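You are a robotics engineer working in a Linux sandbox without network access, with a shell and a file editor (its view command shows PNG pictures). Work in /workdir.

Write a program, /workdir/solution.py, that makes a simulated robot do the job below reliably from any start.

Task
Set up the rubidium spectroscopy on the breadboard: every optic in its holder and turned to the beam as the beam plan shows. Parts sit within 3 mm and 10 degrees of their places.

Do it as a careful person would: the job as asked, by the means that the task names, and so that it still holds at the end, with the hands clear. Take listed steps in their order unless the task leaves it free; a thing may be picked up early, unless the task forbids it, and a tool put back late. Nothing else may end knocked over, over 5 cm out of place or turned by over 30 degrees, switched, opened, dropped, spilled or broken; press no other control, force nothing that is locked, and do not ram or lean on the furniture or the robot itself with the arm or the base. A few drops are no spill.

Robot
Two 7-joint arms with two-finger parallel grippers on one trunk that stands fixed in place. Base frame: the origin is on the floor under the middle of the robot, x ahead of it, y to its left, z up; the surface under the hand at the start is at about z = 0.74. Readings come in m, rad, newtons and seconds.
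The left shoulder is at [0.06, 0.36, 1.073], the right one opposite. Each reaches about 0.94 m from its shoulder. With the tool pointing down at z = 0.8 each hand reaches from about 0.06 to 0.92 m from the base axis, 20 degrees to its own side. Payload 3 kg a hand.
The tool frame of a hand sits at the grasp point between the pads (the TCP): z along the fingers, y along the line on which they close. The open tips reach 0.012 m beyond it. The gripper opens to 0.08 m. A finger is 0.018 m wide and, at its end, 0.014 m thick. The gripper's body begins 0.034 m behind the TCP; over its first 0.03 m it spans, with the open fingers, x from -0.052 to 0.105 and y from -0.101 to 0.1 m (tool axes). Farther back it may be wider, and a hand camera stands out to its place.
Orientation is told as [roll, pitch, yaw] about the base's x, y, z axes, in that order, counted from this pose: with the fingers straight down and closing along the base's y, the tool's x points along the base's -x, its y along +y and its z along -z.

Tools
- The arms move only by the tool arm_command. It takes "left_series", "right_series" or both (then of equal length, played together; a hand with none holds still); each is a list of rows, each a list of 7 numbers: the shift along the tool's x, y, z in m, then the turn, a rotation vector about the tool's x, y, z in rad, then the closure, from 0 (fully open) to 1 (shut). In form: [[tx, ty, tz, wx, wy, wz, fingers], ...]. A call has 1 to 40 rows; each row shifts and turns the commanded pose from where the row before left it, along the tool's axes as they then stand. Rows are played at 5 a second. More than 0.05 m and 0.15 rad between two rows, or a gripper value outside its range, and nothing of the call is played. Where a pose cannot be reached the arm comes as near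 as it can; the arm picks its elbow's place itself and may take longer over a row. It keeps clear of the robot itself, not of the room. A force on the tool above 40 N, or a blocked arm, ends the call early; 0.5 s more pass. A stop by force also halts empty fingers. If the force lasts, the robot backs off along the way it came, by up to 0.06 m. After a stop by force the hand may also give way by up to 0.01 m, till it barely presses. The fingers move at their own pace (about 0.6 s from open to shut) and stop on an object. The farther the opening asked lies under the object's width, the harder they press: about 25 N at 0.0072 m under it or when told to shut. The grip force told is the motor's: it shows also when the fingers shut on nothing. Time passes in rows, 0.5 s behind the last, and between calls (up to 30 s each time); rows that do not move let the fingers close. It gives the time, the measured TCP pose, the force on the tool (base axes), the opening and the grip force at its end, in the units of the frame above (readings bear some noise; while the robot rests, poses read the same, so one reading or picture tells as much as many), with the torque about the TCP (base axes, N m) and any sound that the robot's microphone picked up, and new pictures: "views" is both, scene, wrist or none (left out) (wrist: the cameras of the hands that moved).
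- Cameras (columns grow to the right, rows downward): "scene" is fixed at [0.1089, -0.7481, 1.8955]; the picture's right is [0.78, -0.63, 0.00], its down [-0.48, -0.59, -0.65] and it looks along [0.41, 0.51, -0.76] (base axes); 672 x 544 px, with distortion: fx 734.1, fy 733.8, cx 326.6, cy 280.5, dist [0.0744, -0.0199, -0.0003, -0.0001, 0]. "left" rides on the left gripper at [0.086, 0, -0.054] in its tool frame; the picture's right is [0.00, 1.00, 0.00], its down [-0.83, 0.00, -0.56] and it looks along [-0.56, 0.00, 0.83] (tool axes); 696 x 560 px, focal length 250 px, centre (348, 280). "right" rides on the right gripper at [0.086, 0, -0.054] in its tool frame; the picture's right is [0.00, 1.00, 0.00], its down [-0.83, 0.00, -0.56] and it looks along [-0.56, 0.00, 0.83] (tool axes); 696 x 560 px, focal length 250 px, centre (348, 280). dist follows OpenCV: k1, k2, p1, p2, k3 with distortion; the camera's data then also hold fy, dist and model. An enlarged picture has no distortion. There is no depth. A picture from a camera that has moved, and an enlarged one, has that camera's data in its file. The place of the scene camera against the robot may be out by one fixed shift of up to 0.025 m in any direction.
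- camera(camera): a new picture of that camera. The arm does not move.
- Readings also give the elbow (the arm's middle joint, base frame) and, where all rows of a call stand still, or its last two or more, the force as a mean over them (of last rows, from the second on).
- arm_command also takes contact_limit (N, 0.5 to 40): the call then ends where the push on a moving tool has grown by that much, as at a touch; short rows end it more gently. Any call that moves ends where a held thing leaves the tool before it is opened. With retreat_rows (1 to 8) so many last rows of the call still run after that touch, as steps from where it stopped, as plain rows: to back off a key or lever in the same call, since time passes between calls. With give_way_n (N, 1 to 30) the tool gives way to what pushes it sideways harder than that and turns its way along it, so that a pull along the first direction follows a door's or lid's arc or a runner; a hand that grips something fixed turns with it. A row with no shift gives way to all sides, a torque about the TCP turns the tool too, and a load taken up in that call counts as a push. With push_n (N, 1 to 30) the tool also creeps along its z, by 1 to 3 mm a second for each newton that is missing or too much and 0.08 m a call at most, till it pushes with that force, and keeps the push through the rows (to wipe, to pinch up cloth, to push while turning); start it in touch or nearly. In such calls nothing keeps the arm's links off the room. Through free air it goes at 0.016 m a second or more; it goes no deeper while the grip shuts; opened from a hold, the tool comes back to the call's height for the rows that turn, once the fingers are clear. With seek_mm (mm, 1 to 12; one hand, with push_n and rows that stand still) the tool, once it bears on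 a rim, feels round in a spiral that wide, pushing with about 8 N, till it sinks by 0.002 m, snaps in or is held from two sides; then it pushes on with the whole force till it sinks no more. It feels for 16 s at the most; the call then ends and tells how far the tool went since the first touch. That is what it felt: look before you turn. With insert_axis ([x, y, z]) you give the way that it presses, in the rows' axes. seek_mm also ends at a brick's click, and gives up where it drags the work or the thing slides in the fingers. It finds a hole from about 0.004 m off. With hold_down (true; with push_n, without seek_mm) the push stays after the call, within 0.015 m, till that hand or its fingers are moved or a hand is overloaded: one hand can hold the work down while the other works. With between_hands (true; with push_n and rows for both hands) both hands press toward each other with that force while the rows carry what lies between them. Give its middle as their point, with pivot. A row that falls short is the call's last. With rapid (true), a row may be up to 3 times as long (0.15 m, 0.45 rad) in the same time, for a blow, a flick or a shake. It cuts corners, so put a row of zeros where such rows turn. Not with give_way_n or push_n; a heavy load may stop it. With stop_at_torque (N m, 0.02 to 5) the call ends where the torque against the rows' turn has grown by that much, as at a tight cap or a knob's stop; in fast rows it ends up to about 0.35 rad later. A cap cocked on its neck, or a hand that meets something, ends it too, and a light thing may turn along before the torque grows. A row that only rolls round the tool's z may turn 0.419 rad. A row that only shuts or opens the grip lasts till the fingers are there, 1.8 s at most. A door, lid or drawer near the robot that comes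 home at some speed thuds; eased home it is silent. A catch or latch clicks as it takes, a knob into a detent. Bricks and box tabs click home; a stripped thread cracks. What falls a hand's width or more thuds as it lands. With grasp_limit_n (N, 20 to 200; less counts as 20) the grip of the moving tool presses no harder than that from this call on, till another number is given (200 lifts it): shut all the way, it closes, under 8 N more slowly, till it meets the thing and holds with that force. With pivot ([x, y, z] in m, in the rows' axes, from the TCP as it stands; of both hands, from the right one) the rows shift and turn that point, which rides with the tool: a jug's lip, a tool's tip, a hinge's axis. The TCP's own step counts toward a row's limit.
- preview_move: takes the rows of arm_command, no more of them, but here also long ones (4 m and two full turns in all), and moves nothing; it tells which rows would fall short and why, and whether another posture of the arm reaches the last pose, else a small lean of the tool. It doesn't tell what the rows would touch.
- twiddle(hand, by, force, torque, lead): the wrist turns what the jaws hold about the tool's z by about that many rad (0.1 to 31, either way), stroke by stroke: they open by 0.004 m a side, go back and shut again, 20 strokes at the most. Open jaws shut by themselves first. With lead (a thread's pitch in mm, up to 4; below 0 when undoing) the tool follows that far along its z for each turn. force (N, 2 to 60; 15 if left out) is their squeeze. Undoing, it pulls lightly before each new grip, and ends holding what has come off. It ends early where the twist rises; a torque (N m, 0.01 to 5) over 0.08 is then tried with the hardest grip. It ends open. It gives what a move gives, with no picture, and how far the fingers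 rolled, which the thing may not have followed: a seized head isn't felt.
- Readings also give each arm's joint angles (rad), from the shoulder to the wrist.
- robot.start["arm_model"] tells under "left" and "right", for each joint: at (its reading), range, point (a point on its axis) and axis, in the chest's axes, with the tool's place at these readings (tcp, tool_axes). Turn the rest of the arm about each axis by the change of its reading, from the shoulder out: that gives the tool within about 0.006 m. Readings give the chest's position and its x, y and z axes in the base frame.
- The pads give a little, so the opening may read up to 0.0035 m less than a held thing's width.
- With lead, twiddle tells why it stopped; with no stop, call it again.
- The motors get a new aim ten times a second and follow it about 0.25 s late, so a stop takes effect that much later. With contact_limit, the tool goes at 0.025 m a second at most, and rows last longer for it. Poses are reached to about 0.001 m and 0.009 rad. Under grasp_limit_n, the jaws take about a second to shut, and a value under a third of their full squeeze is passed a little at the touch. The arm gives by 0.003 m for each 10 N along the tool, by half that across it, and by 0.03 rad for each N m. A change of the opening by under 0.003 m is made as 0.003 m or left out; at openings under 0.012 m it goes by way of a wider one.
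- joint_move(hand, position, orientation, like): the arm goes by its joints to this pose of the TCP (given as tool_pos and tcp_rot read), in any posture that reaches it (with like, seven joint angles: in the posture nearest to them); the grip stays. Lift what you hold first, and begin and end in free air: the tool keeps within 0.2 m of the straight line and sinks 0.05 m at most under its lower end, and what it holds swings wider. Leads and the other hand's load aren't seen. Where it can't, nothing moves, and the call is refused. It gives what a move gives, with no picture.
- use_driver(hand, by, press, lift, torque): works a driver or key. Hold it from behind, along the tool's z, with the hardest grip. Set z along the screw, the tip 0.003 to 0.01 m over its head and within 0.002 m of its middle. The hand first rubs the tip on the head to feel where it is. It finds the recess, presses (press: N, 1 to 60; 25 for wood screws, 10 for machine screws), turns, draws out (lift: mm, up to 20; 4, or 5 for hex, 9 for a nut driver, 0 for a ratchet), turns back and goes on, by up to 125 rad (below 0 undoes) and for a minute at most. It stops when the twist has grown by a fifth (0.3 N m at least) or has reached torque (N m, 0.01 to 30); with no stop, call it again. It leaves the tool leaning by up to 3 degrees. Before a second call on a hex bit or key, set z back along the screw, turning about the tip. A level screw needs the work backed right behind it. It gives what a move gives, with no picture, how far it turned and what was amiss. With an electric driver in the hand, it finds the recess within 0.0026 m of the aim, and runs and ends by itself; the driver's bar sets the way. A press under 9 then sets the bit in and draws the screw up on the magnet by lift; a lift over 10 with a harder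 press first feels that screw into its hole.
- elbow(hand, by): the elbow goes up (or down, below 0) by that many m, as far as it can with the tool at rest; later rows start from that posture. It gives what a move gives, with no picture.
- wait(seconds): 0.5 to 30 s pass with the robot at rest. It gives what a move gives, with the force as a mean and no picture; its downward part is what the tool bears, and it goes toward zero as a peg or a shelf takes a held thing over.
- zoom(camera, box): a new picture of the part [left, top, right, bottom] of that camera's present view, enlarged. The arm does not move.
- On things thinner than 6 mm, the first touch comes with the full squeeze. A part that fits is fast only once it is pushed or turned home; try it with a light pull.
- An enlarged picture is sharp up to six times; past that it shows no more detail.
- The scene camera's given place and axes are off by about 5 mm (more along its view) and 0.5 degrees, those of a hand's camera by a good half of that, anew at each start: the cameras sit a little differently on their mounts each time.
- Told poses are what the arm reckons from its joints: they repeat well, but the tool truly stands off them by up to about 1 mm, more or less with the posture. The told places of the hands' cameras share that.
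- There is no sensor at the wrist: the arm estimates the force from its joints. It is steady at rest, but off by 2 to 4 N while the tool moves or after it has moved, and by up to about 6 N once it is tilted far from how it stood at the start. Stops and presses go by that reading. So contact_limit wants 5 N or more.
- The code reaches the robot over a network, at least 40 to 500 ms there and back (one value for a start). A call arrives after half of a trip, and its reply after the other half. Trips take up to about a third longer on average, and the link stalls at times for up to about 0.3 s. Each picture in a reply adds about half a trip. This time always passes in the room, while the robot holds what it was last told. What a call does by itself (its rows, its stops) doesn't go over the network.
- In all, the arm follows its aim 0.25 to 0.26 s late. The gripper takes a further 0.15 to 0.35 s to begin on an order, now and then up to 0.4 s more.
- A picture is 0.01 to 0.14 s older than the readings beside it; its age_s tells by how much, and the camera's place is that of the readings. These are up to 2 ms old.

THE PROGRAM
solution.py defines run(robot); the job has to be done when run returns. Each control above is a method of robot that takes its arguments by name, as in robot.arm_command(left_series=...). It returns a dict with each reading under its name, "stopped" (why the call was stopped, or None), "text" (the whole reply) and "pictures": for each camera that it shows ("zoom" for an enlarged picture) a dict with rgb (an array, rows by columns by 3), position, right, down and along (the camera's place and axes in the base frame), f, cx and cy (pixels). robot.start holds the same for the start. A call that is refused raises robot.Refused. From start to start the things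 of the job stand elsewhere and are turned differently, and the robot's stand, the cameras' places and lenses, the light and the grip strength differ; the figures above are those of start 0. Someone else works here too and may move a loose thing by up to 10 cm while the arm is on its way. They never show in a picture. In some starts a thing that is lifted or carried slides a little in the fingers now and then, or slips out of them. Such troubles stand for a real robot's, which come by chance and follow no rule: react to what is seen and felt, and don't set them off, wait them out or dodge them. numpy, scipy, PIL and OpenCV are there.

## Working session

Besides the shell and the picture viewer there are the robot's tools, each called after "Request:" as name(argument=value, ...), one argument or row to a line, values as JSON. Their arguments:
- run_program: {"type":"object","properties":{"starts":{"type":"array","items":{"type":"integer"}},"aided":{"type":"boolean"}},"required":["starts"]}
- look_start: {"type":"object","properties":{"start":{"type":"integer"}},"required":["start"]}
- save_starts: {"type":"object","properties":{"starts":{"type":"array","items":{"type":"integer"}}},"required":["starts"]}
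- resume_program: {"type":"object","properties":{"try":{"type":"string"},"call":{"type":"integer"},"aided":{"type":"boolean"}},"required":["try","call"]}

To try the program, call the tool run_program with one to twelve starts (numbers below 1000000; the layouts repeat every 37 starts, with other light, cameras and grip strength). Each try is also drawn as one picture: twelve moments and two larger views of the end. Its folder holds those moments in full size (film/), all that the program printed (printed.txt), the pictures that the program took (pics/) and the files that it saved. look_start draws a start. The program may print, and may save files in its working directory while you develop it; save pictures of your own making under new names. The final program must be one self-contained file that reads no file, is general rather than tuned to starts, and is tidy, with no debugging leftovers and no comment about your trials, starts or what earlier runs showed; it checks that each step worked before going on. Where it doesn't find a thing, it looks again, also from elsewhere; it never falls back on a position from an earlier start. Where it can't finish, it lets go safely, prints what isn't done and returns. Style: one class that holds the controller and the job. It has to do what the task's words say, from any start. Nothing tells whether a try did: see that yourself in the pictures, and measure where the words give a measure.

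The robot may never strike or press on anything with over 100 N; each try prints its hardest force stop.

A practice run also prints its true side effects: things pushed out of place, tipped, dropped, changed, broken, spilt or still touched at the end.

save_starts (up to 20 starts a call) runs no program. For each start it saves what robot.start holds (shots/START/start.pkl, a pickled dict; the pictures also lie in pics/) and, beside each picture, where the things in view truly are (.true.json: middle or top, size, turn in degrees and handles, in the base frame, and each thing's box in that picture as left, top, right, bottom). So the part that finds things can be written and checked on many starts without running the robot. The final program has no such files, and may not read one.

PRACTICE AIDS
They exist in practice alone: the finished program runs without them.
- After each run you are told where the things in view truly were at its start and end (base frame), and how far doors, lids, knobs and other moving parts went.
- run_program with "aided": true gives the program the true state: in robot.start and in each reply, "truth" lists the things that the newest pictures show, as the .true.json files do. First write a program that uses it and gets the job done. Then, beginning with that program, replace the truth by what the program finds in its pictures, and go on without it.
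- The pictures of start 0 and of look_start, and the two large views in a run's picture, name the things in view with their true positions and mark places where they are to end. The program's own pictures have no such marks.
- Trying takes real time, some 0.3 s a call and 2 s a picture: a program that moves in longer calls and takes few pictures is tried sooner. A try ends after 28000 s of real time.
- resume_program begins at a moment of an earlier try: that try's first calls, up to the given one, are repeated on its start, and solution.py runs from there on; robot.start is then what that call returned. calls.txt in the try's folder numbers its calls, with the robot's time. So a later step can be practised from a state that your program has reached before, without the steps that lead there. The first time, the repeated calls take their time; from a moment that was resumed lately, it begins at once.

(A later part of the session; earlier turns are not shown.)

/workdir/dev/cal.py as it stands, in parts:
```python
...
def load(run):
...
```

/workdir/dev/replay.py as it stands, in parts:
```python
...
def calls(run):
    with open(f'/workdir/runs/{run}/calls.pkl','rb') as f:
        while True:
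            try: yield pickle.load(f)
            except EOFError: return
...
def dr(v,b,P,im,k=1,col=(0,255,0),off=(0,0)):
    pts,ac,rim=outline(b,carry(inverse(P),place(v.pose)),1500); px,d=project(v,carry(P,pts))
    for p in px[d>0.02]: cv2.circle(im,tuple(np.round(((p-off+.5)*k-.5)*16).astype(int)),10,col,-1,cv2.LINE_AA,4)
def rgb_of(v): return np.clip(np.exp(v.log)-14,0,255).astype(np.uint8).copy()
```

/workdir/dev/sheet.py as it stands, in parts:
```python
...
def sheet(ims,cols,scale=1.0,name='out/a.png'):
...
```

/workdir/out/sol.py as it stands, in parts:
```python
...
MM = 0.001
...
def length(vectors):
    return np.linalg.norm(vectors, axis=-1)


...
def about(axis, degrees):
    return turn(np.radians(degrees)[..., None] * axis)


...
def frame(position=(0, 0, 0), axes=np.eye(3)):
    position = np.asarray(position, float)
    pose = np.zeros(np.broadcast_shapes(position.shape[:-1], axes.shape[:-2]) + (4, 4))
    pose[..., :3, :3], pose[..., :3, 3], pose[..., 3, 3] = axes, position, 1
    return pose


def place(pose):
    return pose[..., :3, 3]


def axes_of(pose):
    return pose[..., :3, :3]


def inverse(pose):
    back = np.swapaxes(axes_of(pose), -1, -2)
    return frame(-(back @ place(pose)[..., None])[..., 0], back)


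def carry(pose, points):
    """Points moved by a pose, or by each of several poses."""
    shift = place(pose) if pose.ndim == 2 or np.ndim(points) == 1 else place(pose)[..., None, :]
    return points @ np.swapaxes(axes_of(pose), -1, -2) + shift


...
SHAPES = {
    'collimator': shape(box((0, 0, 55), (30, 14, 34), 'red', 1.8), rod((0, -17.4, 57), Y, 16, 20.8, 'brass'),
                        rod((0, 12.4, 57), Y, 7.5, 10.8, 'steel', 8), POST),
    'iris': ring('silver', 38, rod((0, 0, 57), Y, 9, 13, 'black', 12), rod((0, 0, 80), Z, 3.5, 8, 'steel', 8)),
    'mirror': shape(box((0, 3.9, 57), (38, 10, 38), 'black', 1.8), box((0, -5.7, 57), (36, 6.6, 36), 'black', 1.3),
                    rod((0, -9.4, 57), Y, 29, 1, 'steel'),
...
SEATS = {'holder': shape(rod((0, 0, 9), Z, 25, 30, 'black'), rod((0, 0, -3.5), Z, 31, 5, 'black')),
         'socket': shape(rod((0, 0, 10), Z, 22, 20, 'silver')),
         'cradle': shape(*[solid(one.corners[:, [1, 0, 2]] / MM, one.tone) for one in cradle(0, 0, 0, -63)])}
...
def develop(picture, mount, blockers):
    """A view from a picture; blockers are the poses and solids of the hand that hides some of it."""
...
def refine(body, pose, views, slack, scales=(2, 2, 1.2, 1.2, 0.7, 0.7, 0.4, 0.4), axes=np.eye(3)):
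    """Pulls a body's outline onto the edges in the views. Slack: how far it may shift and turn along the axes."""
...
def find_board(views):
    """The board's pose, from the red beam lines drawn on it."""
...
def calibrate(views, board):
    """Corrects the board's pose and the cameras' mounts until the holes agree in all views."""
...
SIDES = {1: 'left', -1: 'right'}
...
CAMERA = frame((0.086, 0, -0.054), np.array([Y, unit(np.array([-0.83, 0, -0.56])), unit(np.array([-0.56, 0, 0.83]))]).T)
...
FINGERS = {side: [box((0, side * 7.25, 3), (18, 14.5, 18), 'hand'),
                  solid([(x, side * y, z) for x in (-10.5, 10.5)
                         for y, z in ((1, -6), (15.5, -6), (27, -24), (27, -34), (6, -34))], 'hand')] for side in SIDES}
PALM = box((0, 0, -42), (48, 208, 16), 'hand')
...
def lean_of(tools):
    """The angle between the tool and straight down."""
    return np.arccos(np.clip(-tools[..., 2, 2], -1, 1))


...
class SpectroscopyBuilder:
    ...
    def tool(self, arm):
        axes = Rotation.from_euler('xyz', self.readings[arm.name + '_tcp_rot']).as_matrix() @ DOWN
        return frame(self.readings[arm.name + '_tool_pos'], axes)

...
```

View /workdir/out/a.png

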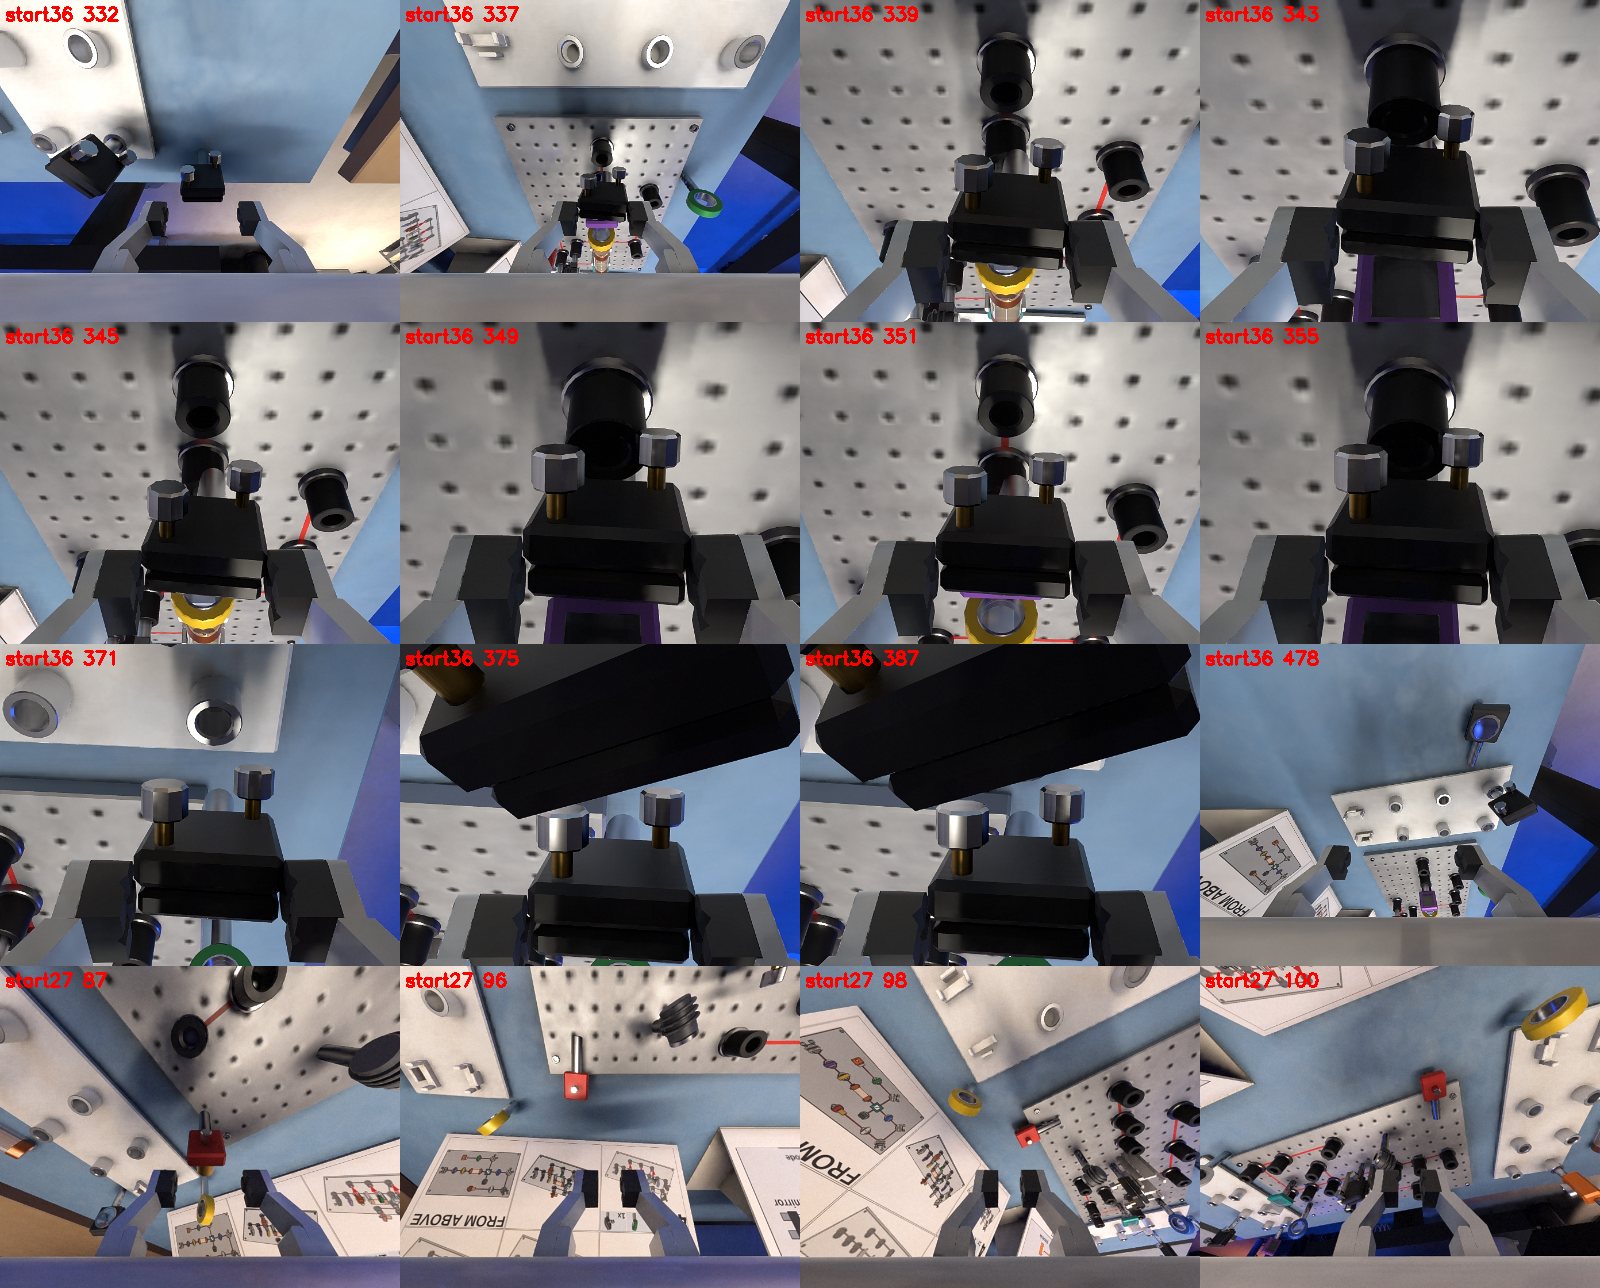

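```bash
cd /workdir/dev; cat ../runs/026_start36/pics/004_left.json; echo; cat > t49.py <<'E'
from st import *
import glob,json
r='026_start36'
C=[int(l.split()[0]) for l in open(f'../runs/{r}/calls.txt') if len(l.split())>3 and l.split()[3] in('camera','zoom')]
F=sorted((f for f in glob.glob(f'../runs/{r}/pics/*.png') if not f.split('/')[-1].startswith('000')),key=lambda f:int(f.split('/')[-1].split('_')[0]))
F=dict(zip(C,F))
def pic(n):
    j=json.load(open(F[n][:-3]+'json')); j['rgb']=cv2.imread(F[n])[...,::-1].copy(); return j
def view(n,mount=np.eye(4),gap=0.08):
    p=pic(n); tool=develop(p,np.eye(4),[]).told@inverse(CAMERA)
    v=develop(p,mount,[(tool@frame(Y*s*gap/2),FINGERS[s]) for s in SIDES]+[(tool,[PALM])]); v.tool=tool; v.side=1 if 'left' in F[n] else -1; return v
if __name__=='__main__':
    V=[view(n) for n in C[:14]]; board,mounts,ag=calibrate(V,find_board(V)[0]); print(place(board),ag)
    seat=board@frame(np.array([0,-185,6])*MM,about(Z,180)); body=SHAPES['mirror']; out=[]
    for n in (332,337,339,343,345,349,351,355,371):
        v=view(n,mounts[-1],0.038 if n>332 else 0.053); t=v.tool
        print(n,'tool-seat',vv_(place(t)-place(seat)),'lean %.1f'%np.degrees(lean_of(t)),'z',t[:3,2].round(2),'x',t[:3,0].round(2))
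        if n==332: continue
        fits=[]
        for x,z,sw in product((-.012,-.006,0,.006,.012),(-.004,0.003,.01,.017),range(-40,41,10)):
            P=t@frame((x,0,z),about(Y,sw)@np.c_[-Y*np.sign(t[0,1]*0+1),-X*-1,-Z]*1.0)@frame(-body.head)
            for flip in (np.eye(3),about(Z,180)):
                A=axes_of(t)@about(Y,sw)@flip@np.c_[Y,X,-Z]
                P=frame(carry(t,np.array([x,0,z])),A)@frame(-body.head)
                if P[:3,1]@t[:3,0]>0: fits.append(refine(body,P,[v],(0.004,0.0005,0.004,0.04,0.2,0.03),axes=axes_of(t)))
        P,s=max(fits,key=lambda f:f[1]); print('    sup %.2f'%s,'post-seat',vv_(place(P)-place(seat)),'up',P[:3,2].round(2),'head in tool',vv_(carry(inverse(t)@P,body.head)))
        im=rgb_of(v); dr(v,body,P,im); dr(v,SEATS['holder'],seat,im,col=(255,0,0)); out.append(cv2.resize(im,(420,338)))
    sheet(out,4,name='/workdir/out/a.png')
E
timeout 550 python t49.py
```

```text
{"position": [0.4645, 0.4338, 1.0204], "right": [-0.0033, 1.0, 0.0016], "down": [0.8264, 0.0018, 0.5631], "along": [0.5631, 0.0032, -0.8264], "f": 250.2, "cx": 348.0, "cy": 280.0, "age_s": 0.028}
[0.68514669 0.01082941 0.753     ] 401
332 tool-seat (-145.3 -261.2 83.0) lean 0.2 z [-0.  0. -1.] x [ 1.    0.01 -0.  ]
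337 tool-seat (-0.3 -4.0 107.1) lean 0.4 z [ 0.    0.01 -1.  ] x [ 0.01 -1.   -0.01]
    sup 0.46 post-seat (-0.5 18.0 48.8) up [ 0.01 -0.51  0.86] head in tool (10.3 -0.0 11.1)
339 tool-seat (-0.2 -5.1 107.6) lean 11.5 z [ 0.    0.2  -0.98] x [ 0.   -0.98 -0.2 ]
    sup 0.58 post-seat (-0.5 -21.4 65.5) up [0.   0.53 0.85] head in tool (-12.1 -0.0 -6.0)
343 tool-seat (-0.9 -4.2 72.7) lean 11.1 z [ 0.01  0.19 -0.98] x [-0.   -0.98 -0.19]
    sup 0.58 post-seat (-1.0 -12.2 27.3) up [0.   0.41 0.91] head in tool (-13.1 0.0 -5.7)
345 tool-seat (-0.9 -4.9 106.8) lean 11.2 z [ 0.01  0.19 -0.98] x [-0.   -0.98 -0.19]
    sup 0.55 post-seat (-0.8 -20.8 64.5) up [-0.    0.54  0.84] head in tool (-13.2 -0.0 -5.1)
349 tool-seat (-0.2 -3.6 74.2) lean 2.0 z [ 0.02  0.03 -1.  ] x [ 0.02 -1.   -0.03]
    sup 0.59 post-seat (0.5 -33.9 31.2) up [-0.01  0.6   0.8 ] head in tool (-1.2 -0.1 -4.7)
351 tool-seat (-0.6 -4.3 112.5) lean 2.0 z [ 0.02  0.03 -1.  ] x [ 0.02 -1.   -0.03]
    sup 0.57 post-seat (0.6 -24.3 71.7) up [-0.03  0.63  0.77] head in tool (-13.1 -0.0 -5.5)
355 tool-seat (-1.6 -4.2 74.1) lean 2.9 z [ 0.04  0.04 -1.  ] x [ 0.03 -1.   -0.04]
    sup 0.58 post-seat (0.4 -21.9 31.7) up [-0.04  0.58  0.81] head in tool (-12.6 -0.1 -5.7)
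371 tool-seat (-125.1 -106.6 101.8) lean 3.5 z [ 0.05  0.03 -1.  ] x [ 0.02 -1.   -0.03]
    sup 0.53 post-seat (-122.6 -97.0 50.1) up [-0.05  0.11  0.99] head in tool (-12.0 -0.0 -4.9)
```

View /workdir/out/a.png

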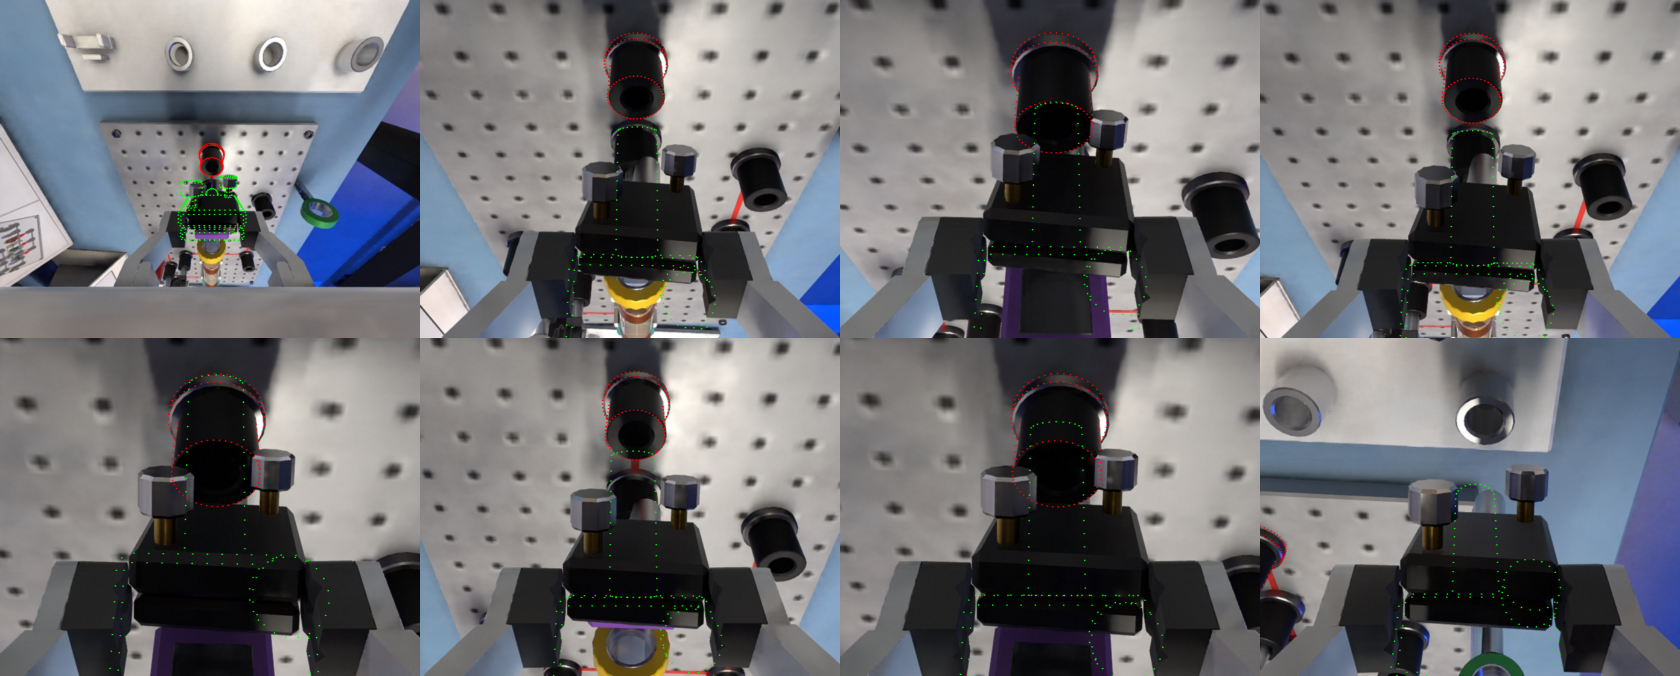

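```bash
cd /workdir/dev; cat > t50.py <<'E'
from t49 import *
V=[view(n) for n in C[:14]]; board,mounts,ag=calibrate(V,find_board(V)[0]); body=SHAPES['mirror']; out=[]
seat=board@frame(np.array([0,-185,6])*MM,about(Z,180))
for n in (337,339,349,371):
    v=view(n,mounts[-1],0.038); t=v.tool; fits=[]
    for x,z,sw in product((-.006,0,.006),(0.003,.01,.017,.024),range(-30,31,10)):
        P=frame(carry(t,np.array([x,0,z])),axes_of(t)@about(Y,sw)@np.c_[Y,X,-Z])@frame(-body.head)
        fits.append(refine(body,P,[v],(0.004,0.0005,0.004,0.04,0.2,0.03),axes=axes_of(t)))
    fits.sort(key=lambda f:-f[1]); keep=[]
    for P,s in fits:
        if all(length(carry(P,body.corners)-carry(Q,body.corners)).max()>0.004 for Q,_ in keep): keep.append((P,s))
    for P,s in keep[:3]:
        H=inverse(t)@P; print(n,'sup %.2f'%s,'head',vv_(carry(H,body.head)),'swing %.0f'%np.degrees(np.arctan2(H[0,2],-H[2,2])),'post-seat',vv_(place(P)-place(seat)))
        im=rgb_of(v); dr(v,body,P,im)
        if n==337: im=im[230:450,220:490]
        out.append(cv2.resize(im,(420,338)))
sheet(out,3,name='/workdir/out/a.png')
E
timeout 550 python t50.py
```

```text
337 sup 0.45 head (-0.5 0.1 24.7) swing 21 post-seat (0.1 21.4 30.9)
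337 sup 0.45 head (0.7 0.1 17.5) swing -7 post-seat (-0.3 -6.9 32.5)
337 sup 0.44 head (-1.4 0.1 24.6) swing 26 post-seat (0.0 26.2 33.1)
339 sup 0.56 head (-0.7 0.4 24.7) swing 21 post-seat (-0.1 34.7 37.7)
339 sup 0.54 head (4.8 -0.1 17.5) swing 1 post-seat (-0.4 9.5 34.5)
339 sup 0.53 head (1.0 -0.0 17.6) swing -17 post-seat (-0.3 -3.9 33.0)
349 sup 0.63 head (-3.2 0.2 25.7) swing 27 post-seat (0.8 30.8 0.3)
349 sup 0.61 head (-0.9 0.1 25.1) swing 22 post-seat (0.8 24.4 -1.4)
349 sup 0.60 head (-6.3 0.3 27.3) swing 29 post-seat (0.5 35.7 -0.0)
371 sup 0.60 head (-3.0 0.3 25.5) swing 26 post-seat (-122.2 -72.4 28.0)
371 sup 0.56 head (-1.7 0.1 25.5) swing 23 post-seat (-121.8 -76.6 26.3)
371 sup 0.55 head (-5.5 0.3 26.9) swing 28 post-seat (-122.0 -68.2 27.9)
```

View /workdir/out/a.png

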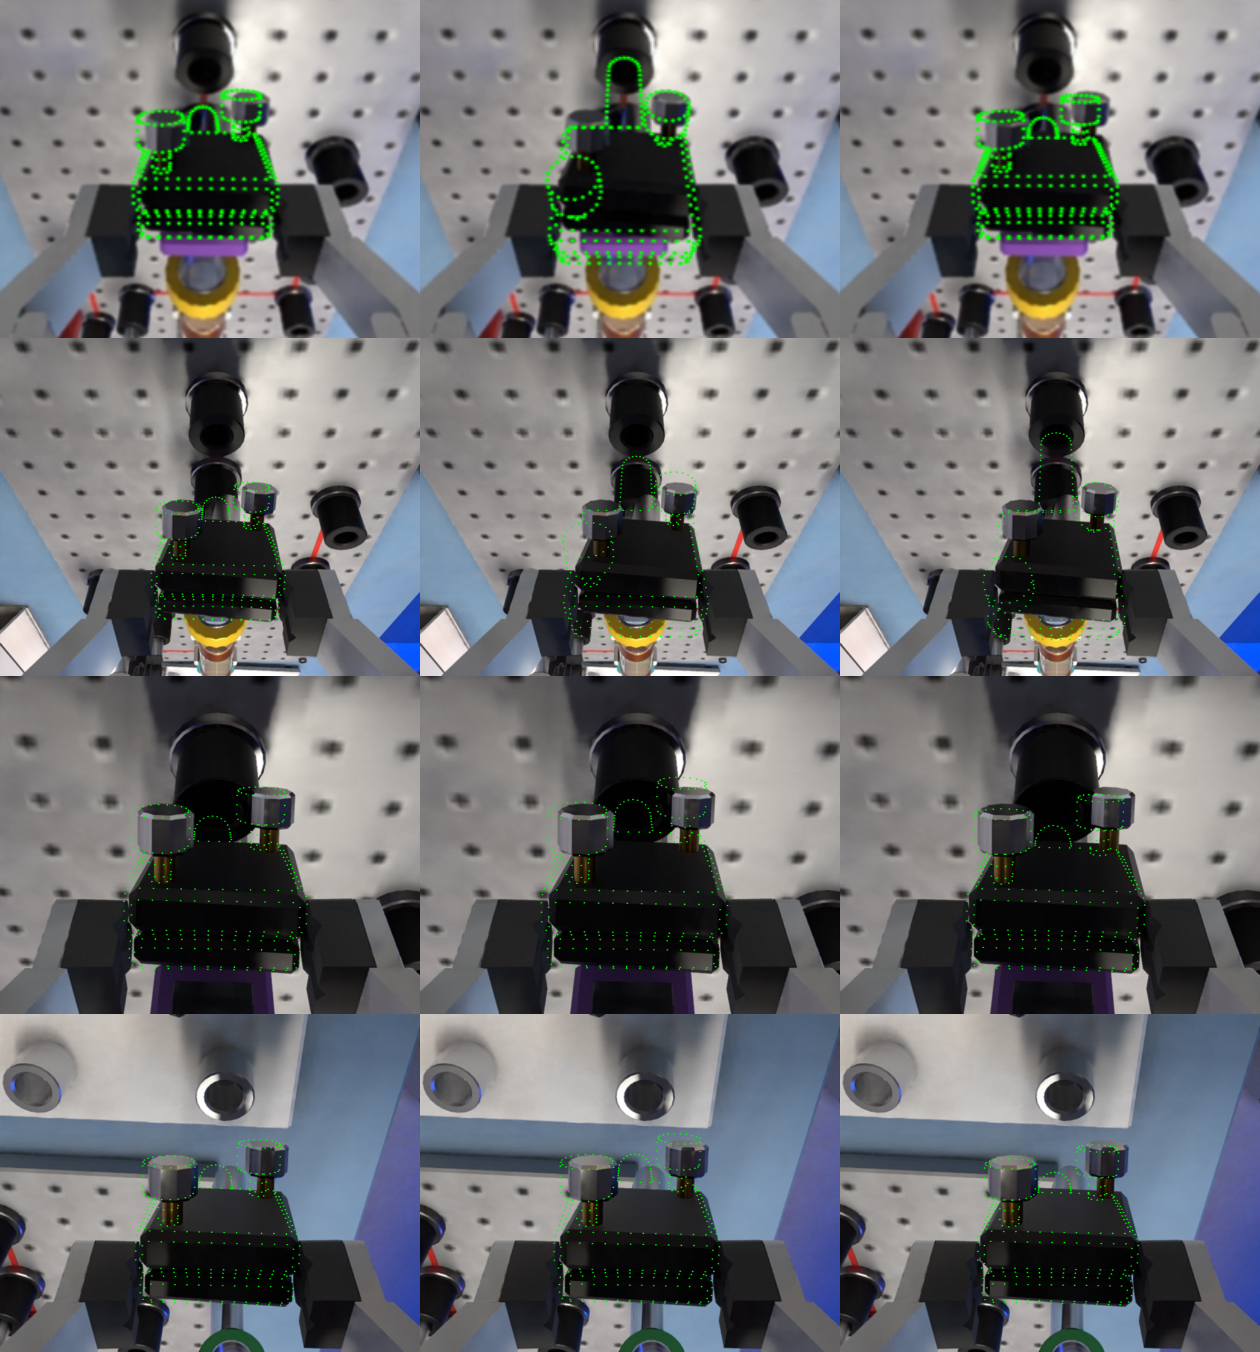

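```bash
cd /workdir && cmp solution.py out/v025_final.py && echo identical && python -m py_compile solution.py && echo compiles && wc -l solution.py && grep -nE "open\(|pickle|truth|imwrite|np\.save|np\.load" solution.py | head
```

```text
identical
compiles
2073 solution.py
```

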